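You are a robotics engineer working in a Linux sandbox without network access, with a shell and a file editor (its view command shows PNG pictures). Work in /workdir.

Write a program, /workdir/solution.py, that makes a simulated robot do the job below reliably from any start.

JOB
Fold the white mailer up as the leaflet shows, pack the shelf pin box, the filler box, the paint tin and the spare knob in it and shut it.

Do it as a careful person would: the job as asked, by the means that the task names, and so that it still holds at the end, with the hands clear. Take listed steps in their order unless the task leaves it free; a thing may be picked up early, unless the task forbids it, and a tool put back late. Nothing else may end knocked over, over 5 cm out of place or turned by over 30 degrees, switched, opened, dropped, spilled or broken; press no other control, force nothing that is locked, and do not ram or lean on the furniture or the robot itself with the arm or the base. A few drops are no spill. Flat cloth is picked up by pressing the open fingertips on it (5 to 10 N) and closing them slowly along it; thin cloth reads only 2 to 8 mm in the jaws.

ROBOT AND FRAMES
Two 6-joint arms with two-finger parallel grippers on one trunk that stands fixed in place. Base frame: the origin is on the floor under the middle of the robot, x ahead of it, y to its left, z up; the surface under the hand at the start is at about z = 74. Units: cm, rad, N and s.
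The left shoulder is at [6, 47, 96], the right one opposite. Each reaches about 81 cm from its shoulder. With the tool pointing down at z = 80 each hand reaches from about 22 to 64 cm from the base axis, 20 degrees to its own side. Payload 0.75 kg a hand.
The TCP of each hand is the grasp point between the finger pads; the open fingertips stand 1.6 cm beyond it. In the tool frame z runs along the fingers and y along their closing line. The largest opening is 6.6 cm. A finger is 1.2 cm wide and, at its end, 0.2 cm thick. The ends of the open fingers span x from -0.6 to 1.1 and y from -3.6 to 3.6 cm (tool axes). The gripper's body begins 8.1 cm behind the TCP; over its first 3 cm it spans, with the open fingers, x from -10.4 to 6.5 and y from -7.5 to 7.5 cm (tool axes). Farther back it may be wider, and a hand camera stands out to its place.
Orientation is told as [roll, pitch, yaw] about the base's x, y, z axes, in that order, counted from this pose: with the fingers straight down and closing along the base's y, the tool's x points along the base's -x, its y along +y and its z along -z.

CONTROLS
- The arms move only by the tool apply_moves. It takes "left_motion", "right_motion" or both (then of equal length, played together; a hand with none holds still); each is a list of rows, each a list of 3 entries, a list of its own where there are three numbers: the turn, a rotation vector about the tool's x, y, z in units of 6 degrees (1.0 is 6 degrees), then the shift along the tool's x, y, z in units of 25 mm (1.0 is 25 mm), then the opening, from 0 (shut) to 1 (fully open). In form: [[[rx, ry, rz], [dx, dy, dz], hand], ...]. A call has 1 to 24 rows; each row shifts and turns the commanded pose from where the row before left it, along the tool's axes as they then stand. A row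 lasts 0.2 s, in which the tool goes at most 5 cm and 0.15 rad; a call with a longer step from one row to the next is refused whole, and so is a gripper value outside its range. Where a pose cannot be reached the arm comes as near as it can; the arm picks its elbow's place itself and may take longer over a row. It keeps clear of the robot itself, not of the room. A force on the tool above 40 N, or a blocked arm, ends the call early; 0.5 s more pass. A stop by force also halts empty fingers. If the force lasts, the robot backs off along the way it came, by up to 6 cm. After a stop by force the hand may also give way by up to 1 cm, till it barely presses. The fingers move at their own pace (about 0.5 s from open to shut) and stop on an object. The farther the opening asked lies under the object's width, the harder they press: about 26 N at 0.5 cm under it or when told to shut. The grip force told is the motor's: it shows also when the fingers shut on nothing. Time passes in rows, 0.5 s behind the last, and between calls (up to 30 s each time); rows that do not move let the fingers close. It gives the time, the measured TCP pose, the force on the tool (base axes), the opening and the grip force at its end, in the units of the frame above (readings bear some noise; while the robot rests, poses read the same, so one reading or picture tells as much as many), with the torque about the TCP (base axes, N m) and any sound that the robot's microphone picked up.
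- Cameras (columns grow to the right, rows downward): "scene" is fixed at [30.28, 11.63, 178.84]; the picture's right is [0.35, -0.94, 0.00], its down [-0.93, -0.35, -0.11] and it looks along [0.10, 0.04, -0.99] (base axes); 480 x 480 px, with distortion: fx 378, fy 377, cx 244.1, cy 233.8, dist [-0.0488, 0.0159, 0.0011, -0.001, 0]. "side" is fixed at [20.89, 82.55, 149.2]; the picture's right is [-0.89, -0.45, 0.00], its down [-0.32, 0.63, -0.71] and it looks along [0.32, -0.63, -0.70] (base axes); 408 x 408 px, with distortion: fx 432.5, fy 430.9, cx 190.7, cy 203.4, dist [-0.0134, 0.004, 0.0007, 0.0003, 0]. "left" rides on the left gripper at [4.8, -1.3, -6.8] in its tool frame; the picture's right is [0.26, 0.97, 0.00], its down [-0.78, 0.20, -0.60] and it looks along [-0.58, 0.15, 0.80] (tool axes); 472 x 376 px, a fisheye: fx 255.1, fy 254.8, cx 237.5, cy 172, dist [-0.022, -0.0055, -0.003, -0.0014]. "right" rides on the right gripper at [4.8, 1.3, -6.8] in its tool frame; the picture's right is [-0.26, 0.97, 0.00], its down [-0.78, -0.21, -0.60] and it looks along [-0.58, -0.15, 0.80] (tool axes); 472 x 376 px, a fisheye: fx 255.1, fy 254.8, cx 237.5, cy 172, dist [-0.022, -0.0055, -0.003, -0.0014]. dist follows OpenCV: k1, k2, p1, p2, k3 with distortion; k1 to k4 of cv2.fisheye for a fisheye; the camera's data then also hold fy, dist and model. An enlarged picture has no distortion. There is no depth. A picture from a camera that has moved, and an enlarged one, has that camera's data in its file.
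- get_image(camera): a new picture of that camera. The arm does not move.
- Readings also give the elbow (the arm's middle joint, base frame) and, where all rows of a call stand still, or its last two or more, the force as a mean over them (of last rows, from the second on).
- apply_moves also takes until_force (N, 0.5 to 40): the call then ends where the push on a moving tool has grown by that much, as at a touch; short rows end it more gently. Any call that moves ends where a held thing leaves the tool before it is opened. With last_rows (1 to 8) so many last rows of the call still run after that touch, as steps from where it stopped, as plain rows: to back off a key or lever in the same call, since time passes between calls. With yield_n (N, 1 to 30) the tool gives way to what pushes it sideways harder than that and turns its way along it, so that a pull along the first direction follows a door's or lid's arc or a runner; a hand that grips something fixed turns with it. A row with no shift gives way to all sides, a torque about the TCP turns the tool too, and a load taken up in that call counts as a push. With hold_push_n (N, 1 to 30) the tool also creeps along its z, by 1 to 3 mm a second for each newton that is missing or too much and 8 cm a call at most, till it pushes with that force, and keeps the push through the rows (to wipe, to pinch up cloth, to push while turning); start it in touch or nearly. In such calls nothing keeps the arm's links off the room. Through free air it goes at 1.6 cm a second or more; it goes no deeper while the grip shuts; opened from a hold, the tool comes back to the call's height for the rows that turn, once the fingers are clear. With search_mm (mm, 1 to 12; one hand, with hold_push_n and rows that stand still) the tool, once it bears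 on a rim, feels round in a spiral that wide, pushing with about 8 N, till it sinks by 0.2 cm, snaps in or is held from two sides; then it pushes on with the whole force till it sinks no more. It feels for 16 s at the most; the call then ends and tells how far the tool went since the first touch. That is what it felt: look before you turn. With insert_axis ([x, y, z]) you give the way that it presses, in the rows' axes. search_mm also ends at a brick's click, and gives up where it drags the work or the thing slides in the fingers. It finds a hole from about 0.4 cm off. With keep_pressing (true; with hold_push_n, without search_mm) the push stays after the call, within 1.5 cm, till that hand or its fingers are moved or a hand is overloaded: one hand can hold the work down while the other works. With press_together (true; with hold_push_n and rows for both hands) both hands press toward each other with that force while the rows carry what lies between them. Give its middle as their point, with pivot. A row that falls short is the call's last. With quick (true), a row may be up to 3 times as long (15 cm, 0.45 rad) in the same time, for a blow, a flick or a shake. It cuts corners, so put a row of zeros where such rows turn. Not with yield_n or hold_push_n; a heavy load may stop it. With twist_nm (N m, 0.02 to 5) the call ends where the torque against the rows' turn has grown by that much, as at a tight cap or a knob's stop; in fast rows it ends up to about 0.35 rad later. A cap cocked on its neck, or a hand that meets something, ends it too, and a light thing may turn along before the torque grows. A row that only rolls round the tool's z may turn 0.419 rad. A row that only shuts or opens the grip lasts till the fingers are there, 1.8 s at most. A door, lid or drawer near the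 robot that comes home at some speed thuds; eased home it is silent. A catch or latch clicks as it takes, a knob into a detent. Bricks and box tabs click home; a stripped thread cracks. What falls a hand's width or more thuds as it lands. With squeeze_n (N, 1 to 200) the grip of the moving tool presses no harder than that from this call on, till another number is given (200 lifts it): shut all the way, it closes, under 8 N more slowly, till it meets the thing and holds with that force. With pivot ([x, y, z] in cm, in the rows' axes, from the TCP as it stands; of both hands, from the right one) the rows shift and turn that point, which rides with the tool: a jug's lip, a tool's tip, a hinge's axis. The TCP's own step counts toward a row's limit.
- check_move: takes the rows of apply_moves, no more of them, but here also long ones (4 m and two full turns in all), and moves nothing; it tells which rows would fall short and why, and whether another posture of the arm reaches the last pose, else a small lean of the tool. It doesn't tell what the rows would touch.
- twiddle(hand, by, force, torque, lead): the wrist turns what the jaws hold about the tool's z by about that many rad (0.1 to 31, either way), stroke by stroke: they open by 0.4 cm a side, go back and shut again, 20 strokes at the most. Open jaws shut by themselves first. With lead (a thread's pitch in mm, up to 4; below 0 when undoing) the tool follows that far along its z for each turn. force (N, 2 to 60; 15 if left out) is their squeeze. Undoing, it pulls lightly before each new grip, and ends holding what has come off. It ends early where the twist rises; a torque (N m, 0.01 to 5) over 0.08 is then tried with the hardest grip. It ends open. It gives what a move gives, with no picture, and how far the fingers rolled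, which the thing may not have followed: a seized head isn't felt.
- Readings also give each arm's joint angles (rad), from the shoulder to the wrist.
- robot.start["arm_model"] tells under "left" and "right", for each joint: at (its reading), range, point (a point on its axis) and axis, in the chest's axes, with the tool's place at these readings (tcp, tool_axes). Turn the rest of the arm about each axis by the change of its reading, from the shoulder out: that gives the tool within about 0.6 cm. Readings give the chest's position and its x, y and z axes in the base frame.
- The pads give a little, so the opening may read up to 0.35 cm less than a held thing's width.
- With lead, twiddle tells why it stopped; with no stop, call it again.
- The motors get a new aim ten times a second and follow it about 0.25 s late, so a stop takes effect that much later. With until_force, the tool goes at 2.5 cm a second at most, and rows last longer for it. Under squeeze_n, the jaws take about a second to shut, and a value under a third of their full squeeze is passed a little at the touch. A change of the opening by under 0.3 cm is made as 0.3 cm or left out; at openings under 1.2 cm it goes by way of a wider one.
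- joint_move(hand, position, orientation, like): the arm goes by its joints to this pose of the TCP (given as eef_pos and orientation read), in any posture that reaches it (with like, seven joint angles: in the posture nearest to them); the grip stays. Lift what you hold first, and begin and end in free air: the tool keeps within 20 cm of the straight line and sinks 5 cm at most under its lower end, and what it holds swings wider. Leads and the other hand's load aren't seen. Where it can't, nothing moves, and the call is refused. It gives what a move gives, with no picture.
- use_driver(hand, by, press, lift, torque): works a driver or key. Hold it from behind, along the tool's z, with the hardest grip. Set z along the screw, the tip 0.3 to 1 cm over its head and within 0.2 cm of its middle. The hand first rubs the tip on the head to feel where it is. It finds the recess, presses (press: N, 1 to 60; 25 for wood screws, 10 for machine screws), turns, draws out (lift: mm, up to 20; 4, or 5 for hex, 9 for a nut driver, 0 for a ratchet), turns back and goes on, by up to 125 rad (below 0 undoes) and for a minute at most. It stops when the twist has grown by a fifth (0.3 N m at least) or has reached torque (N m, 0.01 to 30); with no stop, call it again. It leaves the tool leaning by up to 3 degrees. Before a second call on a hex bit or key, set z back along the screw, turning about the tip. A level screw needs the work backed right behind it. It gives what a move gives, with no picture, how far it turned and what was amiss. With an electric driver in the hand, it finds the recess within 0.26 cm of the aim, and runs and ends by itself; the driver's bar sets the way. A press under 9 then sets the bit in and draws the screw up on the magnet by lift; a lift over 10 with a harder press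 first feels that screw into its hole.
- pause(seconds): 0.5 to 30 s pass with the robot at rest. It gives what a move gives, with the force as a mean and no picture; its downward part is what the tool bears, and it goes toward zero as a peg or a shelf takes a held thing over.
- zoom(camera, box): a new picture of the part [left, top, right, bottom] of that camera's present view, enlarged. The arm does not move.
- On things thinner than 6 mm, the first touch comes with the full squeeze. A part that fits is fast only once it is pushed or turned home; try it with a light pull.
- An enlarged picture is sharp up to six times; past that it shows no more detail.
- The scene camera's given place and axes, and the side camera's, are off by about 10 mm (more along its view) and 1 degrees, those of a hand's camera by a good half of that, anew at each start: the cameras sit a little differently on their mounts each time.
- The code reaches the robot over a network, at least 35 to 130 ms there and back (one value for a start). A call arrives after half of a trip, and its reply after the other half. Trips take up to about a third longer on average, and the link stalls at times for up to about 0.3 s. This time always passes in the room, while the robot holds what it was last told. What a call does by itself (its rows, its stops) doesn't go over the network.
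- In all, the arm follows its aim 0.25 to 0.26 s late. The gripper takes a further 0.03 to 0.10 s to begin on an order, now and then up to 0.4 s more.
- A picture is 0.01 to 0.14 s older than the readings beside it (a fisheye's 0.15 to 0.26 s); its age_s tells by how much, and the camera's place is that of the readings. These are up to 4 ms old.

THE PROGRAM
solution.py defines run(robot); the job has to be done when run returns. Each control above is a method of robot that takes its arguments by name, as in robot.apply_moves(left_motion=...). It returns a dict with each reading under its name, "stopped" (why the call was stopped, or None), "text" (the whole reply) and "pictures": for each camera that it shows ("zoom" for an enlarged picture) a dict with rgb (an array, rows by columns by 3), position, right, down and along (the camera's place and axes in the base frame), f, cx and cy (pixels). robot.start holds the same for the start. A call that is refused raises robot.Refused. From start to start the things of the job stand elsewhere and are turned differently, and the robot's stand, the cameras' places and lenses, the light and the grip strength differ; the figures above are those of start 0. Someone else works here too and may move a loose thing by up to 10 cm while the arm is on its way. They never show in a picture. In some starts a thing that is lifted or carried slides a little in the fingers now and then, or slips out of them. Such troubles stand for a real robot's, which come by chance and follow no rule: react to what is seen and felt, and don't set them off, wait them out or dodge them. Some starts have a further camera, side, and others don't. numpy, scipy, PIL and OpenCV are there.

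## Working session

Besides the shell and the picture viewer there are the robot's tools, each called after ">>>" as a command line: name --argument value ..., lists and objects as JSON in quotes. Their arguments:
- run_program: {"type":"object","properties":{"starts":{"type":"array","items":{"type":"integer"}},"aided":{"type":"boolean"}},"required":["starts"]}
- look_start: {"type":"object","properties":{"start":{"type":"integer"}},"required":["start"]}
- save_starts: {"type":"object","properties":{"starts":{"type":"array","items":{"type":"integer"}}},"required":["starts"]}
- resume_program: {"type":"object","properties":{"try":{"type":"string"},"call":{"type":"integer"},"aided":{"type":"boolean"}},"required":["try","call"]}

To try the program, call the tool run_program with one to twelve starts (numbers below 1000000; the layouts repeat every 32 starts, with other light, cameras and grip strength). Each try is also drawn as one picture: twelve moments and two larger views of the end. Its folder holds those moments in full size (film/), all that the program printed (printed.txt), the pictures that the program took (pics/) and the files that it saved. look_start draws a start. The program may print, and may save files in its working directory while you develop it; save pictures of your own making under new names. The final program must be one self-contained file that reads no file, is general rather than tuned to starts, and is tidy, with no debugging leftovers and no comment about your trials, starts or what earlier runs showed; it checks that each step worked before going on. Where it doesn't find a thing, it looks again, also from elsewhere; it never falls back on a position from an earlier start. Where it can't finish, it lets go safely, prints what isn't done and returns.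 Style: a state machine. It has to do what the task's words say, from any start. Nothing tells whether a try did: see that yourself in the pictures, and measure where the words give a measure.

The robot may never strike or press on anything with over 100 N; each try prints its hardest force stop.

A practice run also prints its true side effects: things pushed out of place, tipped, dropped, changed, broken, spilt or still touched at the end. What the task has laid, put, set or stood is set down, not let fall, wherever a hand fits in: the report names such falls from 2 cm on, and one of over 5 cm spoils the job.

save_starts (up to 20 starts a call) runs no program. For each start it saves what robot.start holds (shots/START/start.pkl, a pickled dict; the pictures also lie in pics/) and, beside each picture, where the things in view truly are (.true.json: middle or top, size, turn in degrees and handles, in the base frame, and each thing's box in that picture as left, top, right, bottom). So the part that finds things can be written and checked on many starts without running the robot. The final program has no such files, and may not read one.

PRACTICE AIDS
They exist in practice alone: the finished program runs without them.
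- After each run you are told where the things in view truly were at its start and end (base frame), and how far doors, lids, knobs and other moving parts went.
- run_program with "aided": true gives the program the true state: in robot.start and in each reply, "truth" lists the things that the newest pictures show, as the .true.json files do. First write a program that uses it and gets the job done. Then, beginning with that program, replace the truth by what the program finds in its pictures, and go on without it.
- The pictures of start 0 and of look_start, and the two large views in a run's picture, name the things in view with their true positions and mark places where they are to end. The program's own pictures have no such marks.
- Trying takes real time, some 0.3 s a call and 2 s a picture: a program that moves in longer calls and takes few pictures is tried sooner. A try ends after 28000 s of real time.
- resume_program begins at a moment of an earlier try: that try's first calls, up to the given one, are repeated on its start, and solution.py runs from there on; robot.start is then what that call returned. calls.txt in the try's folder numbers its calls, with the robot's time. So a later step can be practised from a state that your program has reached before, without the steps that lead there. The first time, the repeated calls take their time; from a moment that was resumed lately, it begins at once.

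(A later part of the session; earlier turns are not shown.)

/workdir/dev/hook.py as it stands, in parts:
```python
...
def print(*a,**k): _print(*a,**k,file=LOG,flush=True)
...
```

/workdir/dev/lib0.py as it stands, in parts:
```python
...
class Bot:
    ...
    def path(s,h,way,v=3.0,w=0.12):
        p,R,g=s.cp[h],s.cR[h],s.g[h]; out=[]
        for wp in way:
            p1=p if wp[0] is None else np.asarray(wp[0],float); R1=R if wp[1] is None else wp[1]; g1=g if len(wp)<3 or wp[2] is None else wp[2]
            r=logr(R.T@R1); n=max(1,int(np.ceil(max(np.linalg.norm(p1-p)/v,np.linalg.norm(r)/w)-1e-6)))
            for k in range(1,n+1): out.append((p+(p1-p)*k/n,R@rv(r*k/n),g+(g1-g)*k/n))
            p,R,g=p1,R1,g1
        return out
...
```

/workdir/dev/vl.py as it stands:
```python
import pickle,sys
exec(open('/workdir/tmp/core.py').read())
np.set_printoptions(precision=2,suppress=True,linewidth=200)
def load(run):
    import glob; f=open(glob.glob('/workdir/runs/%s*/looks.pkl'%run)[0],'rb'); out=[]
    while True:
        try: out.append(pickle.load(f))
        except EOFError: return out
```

```bash
cd /workdir && cat src/40_arm.py
```

```text
# ---------------------------------------------------------------- driving an arm

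STIFFNESS = np.array([43, 265, 227, 35, 100, 35])
BACKLASH = -np.array([.15, .07, .15, .3, .17, .38]) * DEG


class Trouble(Exception):
    """A step went wrong in a way that calls for letting go and looking again."""


class Unseen(Trouble):
    """A picture does not show the mailer as it was expected."""


def servo_lag(q, heading):
    """How far the joints rest from their command, by weight and by friction against their last heading."""
    hand = (spin(1, q[1] + q[2]) @ spin(2, q[3]) @ spin(1, q[4]))[0, 2]
    elbow = np.sin(q[1] + q[2]) + .35 * hand
    shoulder = elbow + 1.3 * np.sin(q[1] + CRANK)
    weight = np.array([0, 11.5 * shoulder, 16 * elbow - 4.5, 0, 4 * hand, 0])
    return 1e-3 * (weight - heading * np.array([5.2, 2 + 5.7 * shoulder, 6.5, 2, 1, 4]))


class Arm:
    """Moves one arm by joint aims, leading the command by what the soft joints lag."""

    def __init__(self, robot, side):
        self.robot, self.side = robot, side
        self.offset = np.zeros(6)    # the joints' true angles less their readings
        self.trim = np.zeros(6)      # what the last picture showed beyond that
        self.bias = np.zeros(6)      # the lag that the model misses
        self.heading = np.zeros(6)
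        self.push = 0.               # downward force, in N
        self.leaning = False         # keeps the big joints' friction lead as it is
        self.gripping = False
        self.seen = False
        self.adrift = False          # a stop has left the command only roughly known
        self.partner = None
        self.clicks = 0
        self.read(robot.start)
        self.grip = min(self.gap, OPEN)
        self.mount = self.sample = None

    def read(self, reply):
        R = Rotation.from_euler('xyz', reply[self.side + '_orientation']).as_matrix() @ DOWN
        self.reading = pose(R, reply[self.side + '_eef_pos'] + R @ TIP)
        self.wrist = 1 if reply[self.side + '_joint angles'][5] > 0 else -1
        self.q = inverse(self.side, self.reading, self.wrist)
        self.gap = reply[self.side + '_opening']
        self.force, self.torque = (np.array(reply[self.side + name]) for name in ('_wrist_force', '_torque'))
        self.clicks += ''.join(re.findall(r'heard:.*', reply.get('text', ''))).count('click')

    def swing(self, q):
        """Goes by the joints, which also gives the arm a known command."""
        T = forward(self.side, q)
        angles = Rotation.from_matrix(T[:3, :3] @ DOWN).as_euler('xyz')
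        reply = self.robot.joint_move(hand=self.side, position=apply(T, [-TIP])[0].tolist(), orientation=angles.tolist(),
                                      like=np.insert(q * JOINT_SENSE[self.side], 2, 0).tolist())
        self.read(reply)
        self.command, self.aim, self.heading, self.bias, self.adrift = T, self.q.copy(), np.zeros(6), np.zeros(6), False
        if reply['stopped']:
            self.halted(reply)
            raise Trouble(reply['stopped'])

    def halted(self, reply):
        """A stop sets the commands of both arms to where the hands are."""
        self.partner.read({**reply, 'text': ''})
        for arm in (self, self.partner):
            arm.command, arm.adrift = arm.reading, True

    def relax(self):
        self.push, self.leaning, self.gripping = 0., False, False

    def resync(self):
        self.swing(inverse(self.side, shift(z=1) @ self.reading, self.wrist))

    def cross(self, q, gap):
        """Goes to joint angles through free air, swinging where the wrist passes its straight position."""
        if q[4] * self.aim[4] < 0:
            near, far = (self.aim + (q - self.aim) * np.clip((s * STRAIGHT * self.wrist - self.aim[4]) / (q[4] - self.aim[4]), 0, 1)
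                         for s in (1, -1))
            self.follow([near], gap, speed=4.5, turn=.14)
            self.swing(far)
        self.follow([q], gap, speed=4.5, turn=.14)

    def links(self):
        return self.q + BACKLASH * self.heading

    def pose(self):
        """Where the hand truly is, as well as is known."""
        return nudged(forward(self.side, self.links() + self.offset), self.trim)

    def aimed_pose(self):
        return nudged(forward(self.side, self.aim + self.offset), self.trim)

    def aim_for(self, T, wrist=None):
        return inverse(self.side, nudged(T, -self.trim), wrist or self.wrist) - self.offset

    def learn_lag(self):
        self.bias += wrap(self.links() - self.aim)

    def settle(self, within=.35):
        """Makes up for what the hand, in free air, has come to rest off its aim."""
        if np.linalg.norm(gap_between(self.pose(), self.aimed_pose())[:3]) > within:
            self.learn_lag()
            self.follow([self.aim] * 2)

    def level(self):
        """Rocks the pressing hand until both of its open fingers bear."""
        step, last = .9 * DEG, 0
        for _ in range(9):
            T = self.aimed_pose()
            axis = unit(np.cross(T[:3, 1], EZ))
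            twist = self.torque @ axis
            step, last = step / (1 + (twist * last < 0)), twist
            aim = self.aim_for(about(T[:3, 3], axis * step * np.sign(twist)) @ T)
            if abs(twist) < .25 or joint_room(aim) < -.12:
                break
            self.follow([aim] * 2)

    def commanded(self, q, last):
        step = q - last
        step[:3] *= not self.leaning
        self.heading = np.clip(self.heading + step / .001, -1, 1)
        lead = -BACKLASH * self.heading - servo_lag(q, self.heading) - self.bias
        return forward(self.side, q + lead - tip_jacobian(self.side, q)[2] * self.push / 100 / STIFFNESS)

    def follow(self, aims, gaps=None, push=None, speed=2., turn=.1, **options):
        """Goes through joint aims, at most speed (cm) and turn (rad) a row, with these jaw gaps and pushes."""
        gaps = np.broadcast_to(self.grip if gaps is None else gaps, len(aims))
        pushes = np.broadcast_to(self.push if push is None else push, len(aims))
        if joint_room(np.array(aims)).min() < -.17:
            raise Trouble('a pose is out of reach')
        targets = []
        for q, gap, self.push in zip(aims, gaps, pushes):
            q0, gap0 = self.aim, self.grip
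            way = forward(self.side, np.linspace(q0, q, 9))
            steps = np.array([gap_between(a, b) for a, b in zip(way, way[1:])])
            n = int(8 * max(np.linalg.norm(steps[:, :3], axis=1).max() / speed,
                            np.linalg.norm(steps[:, 3:], axis=1).max() / turn)) + 1
            for f in (np.arange(n) + 1) / n:
                target = self.commanded(q0 + f * (q - q0), self.aim)
                self.aim, self.grip = q0 + f * (q - q0), gap0 + f * (gap - gap0)
                targets.append((target, self.grip))
        self.play(targets, options)

    def play(self, targets, options):
        """Sends commanded poses and gaps as rows; it goes on after card has left fingers that were not to hold it."""
        while targets:
            rows, done, command = [], [], self.command
            for k, (target, gap) in enumerate(targets):
                way = between(command, target, 4.6, .145)
                if len(rows) + len(way) > 24:
                    break
                for T in way:
                    step = shift(*TIP) @ inv(command) @ T @ shift(*-TIP)
                    rows.append([(rotvec(step[:3, :3]) / (6 * DEG)).tolist(), (step[:3, 3] / 2.5).tolist(),
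                                 float(np.clip(gap / OPEN, 0, 1))])
                    command = T
                    done.append(k + 1)
            reply = self.robot.apply_moves(**{self.side + '_motion': rows}, **options)
            self.read(reply)
            self.command, why, row = command, reply['stopped'], len(rows)
            if why:
                self.halted(reply)
                if self.gripping or 'left the tool' not in why:
                    self.relax()
                    self.aim = self.links()
                    raise Trouble(why)
                if self.partner.push:
                    self.partner.follow([self.partner.aim] * 2)
                row = min(row, int(next(iter(re.findall(r'row (\d+)', why)), row)))
            targets = targets[max(done[row - 1] - bool(why), 1):]

    def trace(self, poses, gaps=None, **options):
        """Goes through poses in the base frame."""
        self.follow(self.aim_for(np.array(poses)), gaps, **options)

    def line(self, T, gap=None, **options):
        way = between(self.aimed_pose(), T, options.get('speed', 2.) * .95, options.get('turn', .1) * .95)
        self.trace(way, np.linspace(self.grip, self.grip if gap is None else gap, len(way) + 1)[1:], **options)

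    def jaws(self, gap, squeeze=200, rows=3):
        self.follow([self.aim] * rows, gap, squeeze_n=squeeze)

    def wait(self, seconds):
        self.read(self.robot.pause(seconds=seconds))

    def calibrate(self):
        self.resync()
        self.jaws(OPEN)
        self.sample = self.picture()
        self.mount = find_mount(self.sample, self.side, self.gap)

    def picture(self):
        """A picture is older than the readings, so the hand has to rest first."""
        self.wait(.5)
        return self.robot.get_image(camera=self.side)['pictures'][self.side]

    def outline(self):
        return arm_outline(self.side, self.q + self.offset, self.gap)


# ---------------------------------------------------------------- keeping track of the mailer

LEAST_SHARE = .5    # of the edges that a picture should show


class Tracker:
    """Estimates the mailer's place and folds, and the arms' joint offsets, from the hand cameras."""

    def __init__(self, arms):
        self.arms = arms
        self.x = np.zeros(16)    # the mailer's x, y, yaw and height, then each arm's offsets
        self.P = np.diag(np.r_[1, 1, 1, .2, np.tile(np.array([.6, .6, .8, 1.5, 1.5, 1.5]) * DEG, 2)] ** 2)
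        self.angles = dict.fromkeys(NAMES[1:], 0.)
        self.doubt = dict.fromkeys(NAMES[1:], .3)
        self.slide = np.zeros(3)
        self.outcomes = []    # the folds that the last stroke may have left
        self.locked = set()   # creases that the closed sides hold fast

    @property
    def spot(self):
        return self.x[:3]

    @property
    def frame(self):
        return shift(z=self.x[3]) @ on_table(self.x[:3])

    def disturb(self, cm, degrees, spot=None):
        """The mailer may have slid and turned by about this much."""
        if spot is not None:
            self.x[:3] = spot
        self.slide = np.hypot(self.slide, [cm, cm, degrees * DEG])

    def expect(self, angles, doubt):
        for name in set(angles) - self.locked:
            narrow = name.startswith('top')    # no picture tells this crease from the next
            self.angles[name], self.doubt[name] = angles[name], min(doubt, 5.5) if narrow else doubt

    def lock(self, angles):
        self.expect(angles, 1)
        self.locked |= set(angles)

    def hand(self, arm):
        return inv(self.frame) @ arm.pose()

    def prior(self, arm, hand, folds=()):
        loose = np.r_[[.5] * 3, [1.3 * DEG] * 3] * (1 if arm.seen else 2)
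        spread = np.r_[self.slide + 1e-3, loose, np.array(list(self.doubt.values())) * DEG]
        return hand @ arm.mount, hand[:3, 3], {**self.angles, **{name: folds[name] for name in set(folds) - self.locked}}, spread

    def fit(self, arm, picture):
        """The best fit over the possible outcomes; None if there is none."""
        fitters = [EdgeFit(picture, *self.prior(arm, self.hand(arm), folds)) for folds in self.outcomes or [{}]]
        fits = [dict(fit, fitter=fitter, spot=self.spot.copy()) for fitter in fitters for fit in [fitter.solve()] if fit]
        return max(fits, key=lambda fit: fit['score'], default=None)

    def search(self, arm, picture):
        """The same, but a poor fit is tried again more freely; a mailer that may have moved far is sought by its silhouette."""
        spot, slide = self.spot.copy(), self.slide
        fits = [self.fit(arm, picture)]
        if slide[0] > 2:
            view = TopView(picture, arm.pose() @ arm.mount)
            self.x[:3], _ = view.find(view.only(view.white), faces(self.angles), spot, 12, spot[2] + np.arange(-24, 25, 4) * DEG)
        if slide[0] > 2 or slide[0] < 1 and fits[0] and fits[0]['share'] < LEAST_SHARE + .1:
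            self.slide = np.array([1.2, 1.2, 4 * DEG])
            fits.append(self.fit(arm, picture))
            self.x[:3], self.slide = spot, slide
        return max(filter(None, fits), key=lambda fit: fit['score'], default=None)

    def look(self, arm, level=True):
        """Takes a picture with this hand and, if the mailer is recognised in it, updates everything."""
        fit = self.search(arm, arm.picture())
        if fit is None or fit['share'] < LEAST_SHARE:
            return False
        if fit['good'].sum() < 15 or not level:    # a glimpse or a tipped mailer confirms a known place, but measures nothing
            return self.slide[0] < .8
        self.x[:3] = fit['spot']
        move, angles = fit['fitter'].state(fit['z'])
        for name, sd in zip(NAMES[1:], np.sqrt(np.diag(fit['covariance'])[9:]) / DEG):
            due, found = (fit[key][fit['owner'] == INDEX[name]].sum() for key in ('weight', 'good'))
            doubt = self.doubt[name]
            if due > 8 and found < .22 * due:    # the panel is not where it is thought to be
                angles[name], doubt = self.angles[name], min(30, max(1.3 * doubt, 6 + .3 * abs(self.angles[name])))
            elif sd < .5 * doubt:
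                doubt = max(1.5 * sd, .3 + .01 * angles[name])
            self.expect({name: angles[name]}, doubt)
        unsure = [{name: angle for name, angle in folds.items() if self.doubt[name] > 5} for folds in self.outcomes]
        self.outcomes = [folds for folds in unsure if folds]
        hand = self.hand(arm)
        A = np.c_[np.array([[1, 0, 0, 0, 0, 0], [0, 1, 0, 0, 0, 0], [-hand[1, 3], hand[0, 3], 0, 0, 0, 1]]).T, np.eye(6)]
        self.update(arm, move @ hand, A @ fit['covariance'][:9, :9] @ A.T)
        return True

    def update(self, arm, hand, noise):
        own = slice(4, 10) if arm.side == 'left' else slice(10, 16)

        def predicted(x):
            return inv(shift(z=x[3]) @ on_table(x[:3])) @ forward(arm.side, arm.links() + x[own])

        self.P[:3, :3] += np.diag(self.slide ** 2)
        now = predicted(self.x)
        H = np.stack([gap_between(now, predicted(self.x + e)) / 1e-5 for e in 1e-5 * np.eye(16)], 1)
        S = H @ self.P @ H.T + noise + np.diag(np.r_[[.2] * 3, [.5 * DEG] * 3] ** 2)
        gain = self.P @ H.T @ np.linalg.inv(S)
        self.x += gain @ gap_between(now, hand)
        self.P -= gain @ H @ self.P
        self.slide = np.zeros(3)
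        self.arms['left'].offset, self.arms['right'].offset = self.x[4:10].copy(), self.x[10:].copy()
        arm.trim = gap_between(forward(arm.side, arm.links() + arm.offset), self.frame @ hand)
        arm.seen = True
```

```bash
cd /workdir && ls shots | tr '\n' ' '; ls runs | tr '\n' ' ' | tail -c 1500; df -h . | tail -1; cat dev/i8.py; cat dev/off.py
```

```text
0 1 10 11 12 13 14 15 16 17 18 19 2 20 21 22 23 24 25 26 27 28 29 3 30 31 4 5 6 7 8 9 3 010_start16 011_start16 012_start16 013_start16 014_start29 015_start29 016_start16 017_start29 018_start29 019_start29 020_start29 021_start29 022_start29 023_start29 024_start29 025_start29 026_start29 027_start29 028_start29 029_start29 030_start29 031_start29 032_start29 033_start29 034_start29 035_start29 036_start24 036_start29 036_start7 037_start29 038_start29 039_start29 040_start29 041_start29 042_start29 043_start29 044_start29 045_start29 046_start29 047_start29 048_start29 049_start29 050_start29 051_start29 052_start29 053_start29 054_start29 055_start29 056_start29 057_start29 058_start14 058_start21 058_start3 058_start8 059_start21 060_start21 061_start14 062_start21 063_start0 063_start1 063_start11 063_start14 063_start21 063_start3 063_start5 063_start8 064_start1 064_start10 064_start12 064_start13 064_start15 064_start16 064_start17 064_start2 064_start4 064_start6 064_start7 064_start9 065_start18 065_start19 065_start20 065_start22 065_start23 065_start24 065_start25 065_start26 065_start27 065_start28 065_start29 065_start30 066_start32 066_start33 066_start34 066_start35 066_start36 066_start37 066_start38 066_start39 066_start40 066_start41 066_start52 066_start59 067_start36 067_start42 067_start43 067_start44 067_start45 067_start46 067_start47 067_start48 067_start49 067_start50 067_start53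 067_start63 068_start64 068_start65 068_start66 068_start68 068_start83 068_start86 068_start87 068_start88 068_start89 068_start90 068_start92 068_start93 /dev/vda        252G  4.4G   77G   6% /
__name__='x'; exec(open('/workdir/dev/i7.py').read())
for run in sys.argv[1:]:
  for r in recs(run):
    P=r['picture']; view=r['view']; tint=tints(*view,r['bare']); out='%s %3d'%(run,r['n']); bad=False
    for it in make_items():
        t=r['truth'].get(it.name)
        vis=t and (sample(view[2],project(P,view[1],apply(on_table([*t['centre'][:2],t['yaw']*DEG]),it.outline()*1.3)))>.99).mean() or 0
        near=t and np.linalg.norm(np.array(t['centre'][:2])-r['near'][:2])<12
        if it.find(*view,tint,r['near']):
            d=it.frame[:2,3]-(t['centre'][:2] if t else 0); out+=' | %.1f e%.2f %+5.1f %+5.1f%s'%(vis,it.error,*d,'S' if it.size!=it.sizes[0] else ' ')
            bad|=np.linalg.norm(d)>2.6 or it.size!=it.sizes[0] or (vis==1 and near and it.error>.25)
        else: out+=' | %.1f %18s'%(vis,''); bad|=bool(vis==1 and near)
    if bad: print(out)
exec(open('/workdir/dev/vl.py').read())
import json,os,time
FORMED={'front':89,'back':89,**{k+' '+n:v for n in 'LR' for k,v in(('outer',90),('top',88),('inner',92),('front ear',90),('back ear',90))}}
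def job(n,cls,angles={}):
    st=pickle.load(open(f'/workdir/shots/{n}/start.pkl','rb')); T={t['name']:t for t in json.load(open(f'/workdir/shots/{n}/pics/000_scene.true.json'))['things']}
    r=type('R',(),dict(start=st))(); j=cls(r); P=st['pictures']['scene']; M=T['white mailer']; j.box.x[:3]=[*M['centre'][:2],M['yaw']*DEG]
    j.room=Room(TopView(P,camera_pose(P)),j.box.spot,j.box.angles); j.box.expect(angles,1); j.items=make_items()
    for it in j.items: t=T[it.name]; it.frame=shift(z=.4)@on_table([*t['centre'][:2],t['yaw']*DEG])
    if 'shallow blue tray' in T: t=T['shallow blue tray']; j.room.tray=np.array([*t['centre'][:2],t['yaw']*DEG])
    return j
def load(d,n=None):
    import glob
    f=open((glob.glob('/workdir/runs/%s'%d+'*'*(d[-1]!='/')) if isinstance(d,str) else ['/workdir/tmp/d%d'%d])[0]+'/states.pkl','rb')
    while True:
        try: k,v=pickle.load(f)
        except EOFError: break
        if k=='room': room=v
        else:
            S=v
            if k==n: break
    j=Job(type('R',(),dict(start=pickle.load(open('/workdir/shots/0/start.pkl','rb'))))()); j.__dict__.update(S['j']); j.box.__dict__.update(S['box']); j.room=Room.__new__(Room); j.room.__dict__.update(room); j.room.taken=j.room.free_above<=0; j.truth=S['truth']
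    for i,d in zip(j.items,S['items']): i.__dict__.update(d)
    for k,a in j.arms.items(): a.__dict__.update(S['arms'][k]); a.sample=j.robot.start['pictures'][k]
    print('spot',j.box.spot/[1,1,DEG],'front',j.room.front,'tray',j.room.tray[:2],'leaflet',j.room.tall[:,:2].min(0),j.room.tall[:,1].max(),{''.join(w[0] for w in k.split()):round(v) for k,v in j.box.angles.items() if abs(v)>1 and k not in j.box.locked}); return j
def show(tag,w):
    print(tag,(w>.1).sum(),' '.join('%d:%d'%(y,c) for y,c in zip(range(-180,180,10),(w>.1).sum((0,1))) if c), *((SPOTS[w>.1].min(0)[:2],SPOTS[w>.1].max(0)[:2]) if (w>.1).any() else ''))
def pic(f):
    P=json.load(open(f+'.json')); P['rgb']=cv2.imread(f+'.png')[...,::-1].copy(); return P
def rebuilt(run,n,home,spot,angles,f='010_scene'):
    j=job(n,Job); P=pic('/workdir/runs/%s/pics/%s'%(run,f)); v=TopView(P,camera_pose(P)); flat=dict.fromkeys(NAMES[1:],0.); t=np.array(home)*[1,1,DEG]
    sp=v.find(v.only(v.white),faces(flat),t,6,t[2]+np.arange(-5,6,5)*DEG)[0]; j.room=Room(TopView(P,shift(*(t-sp)[:2])@camera_pose(P)),t,flat)
    j.box.x[:3]=np.array(spot)*[1,1,DEG]; j.box.expect(angles,1); print('front',j.room.front,'tray',j.room.tray[:2],'leaflet',j.room.tall[:,:2].min(0),j.room.tall[:,1].max()); return j
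```

>>> save_starts --starts '[66,1001,1002,1003,1004,1005,1006,1007,1008,1009,1010,1011,1012,1013,1014,1015,1016,1017,1018,1019]'

```text
shots/66: start.pkl, pics/000_scene.true.json, pics/000_right.true.json, pics/000_left.true.json, pics/000_side.true.json
shots/1001: start.pkl, pics/000_scene.true.json, pics/000_right.true.json, pics/000_left.true.json, pics/000_side.true.json
shots/1002: start.pkl, pics/000_scene.true.json, pics/000_right.true.json, pics/000_left.true.json, pics/000_side.true.json
shots/1003: start.pkl, pics/000_scene.true.json, pics/000_right.true.json, pics/000_left.true.json, pics/000_side.true.json
shots/1004: start.pkl, pics/000_scene.true.json, pics/000_right.true.json, pics/000_left.true.json, pics/000_side.true.json
shots/1005: start.pkl, pics/000_scene.true.json, pics/000_right.true.json, pics/000_left.true.json, pics/000_side.true.json
shots/1006: start.pkl, pics/000_scene.true.json, pics/000_right.true.json, pics/000_left.true.json, pics/000_side.true.json
shots/1007: start.pkl, pics/000_scene.true.json, pics/000_right.true.json, pics/000_left.true.json, pics/000_side.true.json
shots/1008: start.pkl, pics/000_scene.true.json, pics/000_right.true.json, pics/000_left.true.json, pics/000_side.true.json
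shots/1009: start.pkl, pics/000_scene.true.json, pics/000_right.true.json, pics/000_left.true.json, pics/000_side.true.json
shots/1010: start.pkl, pics/000_scene.true.json, pics/000_right.true.json, pics/000_left.true.json, pics/000_side.true.json
shots/1011: start.pkl, pics/000_scene.true.json, pics/000_right.true.json, pics/000_left.true.json, pics/000_side.true.json
shots/1012: start.pkl, pics/000_scene.true.json, pics/000_right.true.json, pics/000_left.true.json, pics/000_side.true.json
shots/1013: start.pkl, pics/000_scene.true.json, pics/000_right.true.json, pics/000_left.true.json, pics/000_side.true.json
shots/1014: start.pkl, pics/000_scene.true.json, pics/000_right.true.json, pics/000_left.true.json, pics/000_side.true.json
shots/1015: start.pkl, pics/000_scene.true.json, pics/000_right.true.json, pics/000_left.true.json, pics/000_side.true.json
shots/1016: start.pkl, pics/000_scene.true.json, pics/000_right.true.json, pics/000_left.true.json, pics/000_side.true.json
shots/1017: start.pkl, pics/000_scene.true.json, pics/000_right.true.json, pics/000_left.true.json, pics/000_side.true.json
shots/1018: start.pkl, pics/000_scene.true.json, pics/000_right.true.json, pics/000_left.true.json, pics/000_side.true.json
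shots/1019: start.pkl, pics/000_scene.true.json, pics/000_right.true.json, pics/000_left.true.json, pics/000_side.true.json
```

>>> save_starts --starts '[1020,1021,1022,1023,1024,1025,1026,1027,1028,1029,1030,1031,1032,1033,1034,1035,1036,1037,1038,1039]'

```text
shots/1020: start.pkl, pics/000_scene.true.json, pics/000_right.true.json, pics/000_left.true.json, pics/000_side.true.json
shots/1021: start.pkl, pics/000_scene.true.json, pics/000_right.true.json, pics/000_left.true.json, pics/000_side.true.json
shots/1022: start.pkl, pics/000_scene.true.json, pics/000_right.true.json, pics/000_left.true.json, pics/000_side.true.json
shots/1023: start.pkl, pics/000_scene.true.json, pics/000_right.true.json, pics/000_left.true.json, pics/000_side.true.json
shots/1024: start.pkl, pics/000_scene.true.json, pics/000_right.true.json, pics/000_left.true.json, pics/000_side.true.json
shots/1025: start.pkl, pics/000_scene.true.json, pics/000_right.true.json, pics/000_left.true.json, pics/000_side.true.json
shots/1026: start.pkl, pics/000_scene.true.json, pics/000_right.true.json, pics/000_left.true.json, pics/000_side.true.json
shots/1027: start.pkl, pics/000_scene.true.json, pics/000_right.true.json, pics/000_left.true.json, pics/000_side.true.json
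shots/1028: start.pkl, pics/000_scene.true.json, pics/000_right.true.json, pics/000_left.true.json, pics/000_side.true.json
shots/1029: start.pkl, pics/000_scene.true.json, pics/000_right.true.json, pics/000_left.true.json, pics/000_side.true.json
shots/1030: start.pkl, pics/000_scene.true.json, pics/000_right.true.json, pics/000_left.true.json, pics/000_side.true.json
shots/1031: start.pkl, pics/000_scene.true.json, pics/000_right.true.json, pics/000_left.true.json, pics/000_side.true.json
shots/1032: start.pkl, pics/000_scene.true.json, pics/000_right.true.json, pics/000_left.true.json, pics/000_side.true.json
shots/1033: start.pkl, pics/000_scene.true.json, pics/000_right.true.json, pics/000_left.true.json, pics/000_side.true.json
shots/1034: start.pkl, pics/000_scene.true.json, pics/000_right.true.json, pics/000_left.true.json, pics/000_side.true.json
shots/1035: start.pkl, pics/000_scene.true.json, pics/000_right.true.json, pics/000_left.true.json, pics/000_side.true.json
shots/1036: start.pkl, pics/000_scene.true.json, pics/000_right.true.json, pics/000_left.true.json, pics/000_side.true.json
shots/1037: start.pkl, pics/000_scene.true.json, pics/000_right.true.json, pics/000_left.true.json, pics/000_side.true.json
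shots/1038: start.pkl, pics/000_scene.true.json, pics/000_right.true.json, pics/000_left.true.json, pics/000_side.true.json
shots/1039: start.pkl, pics/000_scene.true.json, pics/000_right.true.json, pics/000_left.true.json, pics/000_side.true.json
```

>>> save_starts --starts '[1040,1041,1042,1043,1044,1045,1046,1047,1048,1049,1050,1051,1052,1053,1054,1055,1056,1057,1058,1059]'

```text
shots/1040: start.pkl, pics/000_scene.true.json, pics/000_right.true.json, pics/000_left.true.json, pics/000_side.true.json
shots/1041: start.pkl, pics/000_scene.true.json, pics/000_right.true.json, pics/000_left.true.json, pics/000_side.true.json
shots/1042: start.pkl, pics/000_scene.true.json, pics/000_right.true.json, pics/000_left.true.json, pics/000_side.true.json
shots/1043: start.pkl, pics/000_scene.true.json, pics/000_right.true.json, pics/000_left.true.json, pics/000_side.true.json
shots/1044: start.pkl, pics/000_scene.true.json, pics/000_right.true.json, pics/000_left.true.json, pics/000_side.true.json
shots/1045: start.pkl, pics/000_scene.true.json, pics/000_right.true.json, pics/000_left.true.json, pics/000_side.true.json
shots/1046: start.pkl, pics/000_scene.true.json, pics/000_right.true.json, pics/000_left.true.json, pics/000_side.true.json
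shots/1047: start.pkl, pics/000_scene.true.json, pics/000_right.true.json, pics/000_left.true.json, pics/000_side.true.json
shots/1048: start.pkl, pics/000_scene.true.json, pics/000_right.true.json, pics/000_left.true.json, pics/000_side.true.json
shots/1049: start.pkl, pics/000_scene.true.json, pics/000_right.true.json, pics/000_left.true.json, pics/000_side.true.json
shots/1050: start.pkl, pics/000_scene.true.json, pics/000_right.true.json, pics/000_left.true.json, pics/000_side.true.json
shots/1051: start.pkl, pics/000_scene.true.json, pics/000_right.true.json, pics/000_left.true.json, pics/000_side.true.json
shots/1052: start.pkl, pics/000_scene.true.json, pics/000_right.true.json, pics/000_left.true.json, pics/000_side.true.json
shots/1053: start.pkl, pics/000_scene.true.json, pics/000_right.true.json, pics/000_left.true.json, pics/000_side.true.json
shots/1054: start.pkl, pics/000_scene.true.json, pics/000_right.true.json, pics/000_left.true.json, pics/000_side.true.json
shots/1055: start.pkl, pics/000_scene.true.json, pics/000_right.true.json, pics/000_left.true.json, pics/000_side.true.json
shots/1056: start.pkl, pics/000_scene.true.json, pics/000_right.true.json, pics/000_left.true.json, pics/000_side.true.json
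shots/1057: start.pkl, pics/000_scene.true.json, pics/000_right.true.json, pics/000_left.true.json, pics/000_side.true.json
shots/1058: start.pkl, pics/000_scene.true.json, pics/000_right.true.json, pics/000_left.true.json, pics/000_side.true.json
shots/1059: start.pkl, pics/000_scene.true.json, pics/000_right.true.json, pics/000_left.true.json, pics/000_side.true.json
```

>>> save_starts --starts '[1060,1061,1062,1063,1064,1065,1066,1067,1068,1069,1070,1071,1072,1073,1074,1075,1076,1077,1078,1079]'

```text
shots/1060: start.pkl, pics/000_scene.true.json, pics/000_right.true.json, pics/000_left.true.json, pics/000_side.true.json
shots/1061: start.pkl, pics/000_scene.true.json, pics/000_right.true.json, pics/000_left.true.json, pics/000_side.true.json
shots/1062: start.pkl, pics/000_scene.true.json, pics/000_right.true.json, pics/000_left.true.json, pics/000_side.true.json
shots/1063: start.pkl, pics/000_scene.true.json, pics/000_right.true.json, pics/000_left.true.json, pics/000_side.true.json
shots/1064: start.pkl, pics/000_scene.true.json, pics/000_right.true.json, pics/000_left.true.json, pics/000_side.true.json
shots/1065: start.pkl, pics/000_scene.true.json, pics/000_right.true.json, pics/000_left.true.json, pics/000_side.true.json
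shots/1066: start.pkl, pics/000_scene.true.json, pics/000_right.true.json, pics/000_left.true.json, pics/000_side.true.json
shots/1067: start.pkl, pics/000_scene.true.json, pics/000_right.true.json, pics/000_left.true.json, pics/000_side.true.json
shots/1068: start.pkl, pics/000_scene.true.json, pics/000_right.true.json, pics/000_left.true.json, pics/000_side.true.json
shots/1069: start.pkl, pics/000_scene.true.json, pics/000_right.true.json, pics/000_left.true.json, pics/000_side.true.json
shots/1070: start.pkl, pics/000_scene.true.json, pics/000_right.true.json, pics/000_left.true.json, pics/000_side.true.json
shots/1071: start.pkl, pics/000_scene.true.json, pics/000_right.true.json, pics/000_left.true.json, pics/000_side.true.json
shots/1072: start.pkl, pics/000_scene.true.json, pics/000_right.true.json, pics/000_left.true.json, pics/000_side.true.json
shots/1073: start.pkl, pics/000_scene.true.json, pics/000_right.true.json, pics/000_left.true.json, pics/000_side.true.json
shots/1074: start.pkl, pics/000_scene.true.json, pics/000_right.true.json, pics/000_left.true.json, pics/000_side.true.json
shots/1075: start.pkl, pics/000_scene.true.json, pics/000_right.true.json, pics/000_left.true.json, pics/000_side.true.json
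shots/1076: start.pkl, pics/000_scene.true.json, pics/000_right.true.json, pics/000_left.true.json, pics/000_side.true.json
shots/1077: start.pkl, pics/000_scene.true.json, pics/000_right.true.json, pics/000_left.true.json, pics/000_side.true.json
shots/1078: start.pkl, pics/000_scene.true.json, pics/000_right.true.json, pics/000_left.true.json, pics/000_side.true.json
shots/1079: start.pkl, pics/000_scene.true.json, pics/000_right.true.json, pics/000_left.true.json, pics/000_side.true.json
```

>>> save_starts --starts '[1080,1081,1082,1083,1084,1085,1086,1087,1088,1089,1090,1091,1092,1093,1094,1095,1096,1097,1098,1099]'

```text
shots/1080: start.pkl, pics/000_scene.true.json, pics/000_right.true.json, pics/000_left.true.json, pics/000_side.true.json
shots/1081: start.pkl, pics/000_scene.true.json, pics/000_right.true.json, pics/000_left.true.json, pics/000_side.true.json
shots/1082: start.pkl, pics/000_scene.true.json, pics/000_right.true.json, pics/000_left.true.json, pics/000_side.true.json
shots/1083: start.pkl, pics/000_scene.true.json, pics/000_right.true.json, pics/000_left.true.json, pics/000_side.true.json
shots/1084: start.pkl, pics/000_scene.true.json, pics/000_right.true.json, pics/000_left.true.json, pics/000_side.true.json
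shots/1085: start.pkl, pics/000_scene.true.json, pics/000_right.true.json, pics/000_left.true.json, pics/000_side.true.json
shots/1086: start.pkl, pics/000_scene.true.json, pics/000_right.true.json, pics/000_left.true.json, pics/000_side.true.json
shots/1087: start.pkl, pics/000_scene.true.json, pics/000_right.true.json, pics/000_left.true.json, pics/000_side.true.json
shots/1088: start.pkl, pics/000_scene.true.json, pics/000_right.true.json, pics/000_left.true.json, pics/000_side.true.json
shots/1089: start.pkl, pics/000_scene.true.json, pics/000_right.true.json, pics/000_left.true.json, pics/000_side.true.json
shots/1090: start.pkl, pics/000_scene.true.json, pics/000_right.true.json, pics/000_left.true.json, pics/000_side.true.json
shots/1091: start.pkl, pics/000_scene.true.json, pics/000_right.true.json, pics/000_left.true.json, pics/000_side.true.json
shots/1092: start.pkl, pics/000_scene.true.json, pics/000_right.true.json, pics/000_left.true.json, pics/000_side.true.json
shots/1093: start.pkl, pics/000_scene.true.json, pics/000_right.true.json, pics/000_left.true.json, pics/000_side.true.json
shots/1094: start.pkl, pics/000_scene.true.json, pics/000_right.true.json, pics/000_left.true.json, pics/000_side.true.json
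shots/1095: start.pkl, pics/000_scene.true.json, pics/000_right.true.json, pics/000_left.true.json, pics/000_side.true.json
shots/1096: start.pkl, pics/000_scene.true.json, pics/000_right.true.json, pics/000_left.true.json, pics/000_side.true.json
shots/1097: start.pkl, pics/000_scene.true.json, pics/000_right.true.json, pics/000_left.true.json, pics/000_side.true.json
shots/1098: start.pkl, pics/000_scene.true.json, pics/000_right.true.json, pics/000_left.true.json, pics/000_side.true.json
shots/1099: start.pkl, pics/000_scene.true.json, pics/000_right.true.json, pics/000_left.true.json, pics/000_side.true.json
```

```bash
cd /workdir && cat > dev/expo.py <<'E'
import glob,cv2,numpy as np,os
rows={c:[] for c in ('left','right','scene')}
seen=set()
for d in sorted(glob.glob('shots/*'))+sorted(glob.glob('runs/06[678]_*')):
    n=int(d.split('/')[-1].split('start')[-1])
    if n in seen: continue
    seen.add(n)
    for c in rows:
        f=d+'/pics/000_%s.png'%c
        if not os.path.exists(f): continue
        im=cv2.imread(f)[...,::-1]; h,w=im.shape[:2]; m=im[h//8:h*5//8,w//5:w*4//5] if c!='scene' else im[100:300,60:400]
        rows[c].append((n,(m>=253).mean((0,1)),np.percentile(m.mean(2),70),f))
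for c,r in rows.items():
    print(c,len(r))
    print('  bright',' '.join('%d:%s'%(n,'/'.join('%d'%(100*x) for x in s)) for n,s,l,f in sorted(r,key=lambda x:-x[1].sum())[:12]))
    print('  dark',' '.join('%d:%d'%(n,l) for n,s,l,f in sorted(r,key=lambda x:x[2])[:8]),' median',np.median([x[2] for x in r]))
    ims=[cv2.resize(cv2.imread(f),(300,240),interpolation=cv2.INTER_AREA) for n,s,l,f in sorted(r,key=lambda x:-x[1].sum())[:4]+sorted(r,key=lambda x:x[2])[:1]]
    rows[c]=np.hstack(ims)
cv2.imwrite('tmp/pk.png',np.vstack(list(rows.values())))
E
python dev/expo.py
```

```text
left 166
  bright 1018:60/51/45 1086:56/51/46 11:58/43/36 43:40/39/38 30:48/40/28 83:42/34/0 63:32/26/0 2:10/22/22 1082:50/0/0 25:46/0/0 49:8/15/10 47:32/0/0
  dark 1095:149 5:155 1045:161 1057:167 1091:172 21:174 1048:176 46:177  median 211.66666666666666
right 166
  bright 66:54/52/3 1084:17/1/1 1006:12/1/0 44:13/1/0 1072:4/0/0 39:1/0/0 5:1/0/0 1029:1/0/0 1092:0/0/0 1061:0/0/0 1071:0/0/0 1018:0/0/0
  dark 1097:92 31:95 40:97 1034:102 20:108 1095:113 59:113 14:114  median 144.33333333333334
scene 166
  bright 1024:24/22/12 92:30/18/7 1043:14/1/0 1071:7/5/0 1082:9/1/0 1049:1/0/0 1067:0/0/0 87:0/0/0 1003:0/0/0 1010:0/0/0 1045:0/0/0 1088:0/0/0
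  dark 59:107 1005:110 1065:114 1083:116 1048:118 1051:123 1013:124 1028:124  median 153.66666666666666
```

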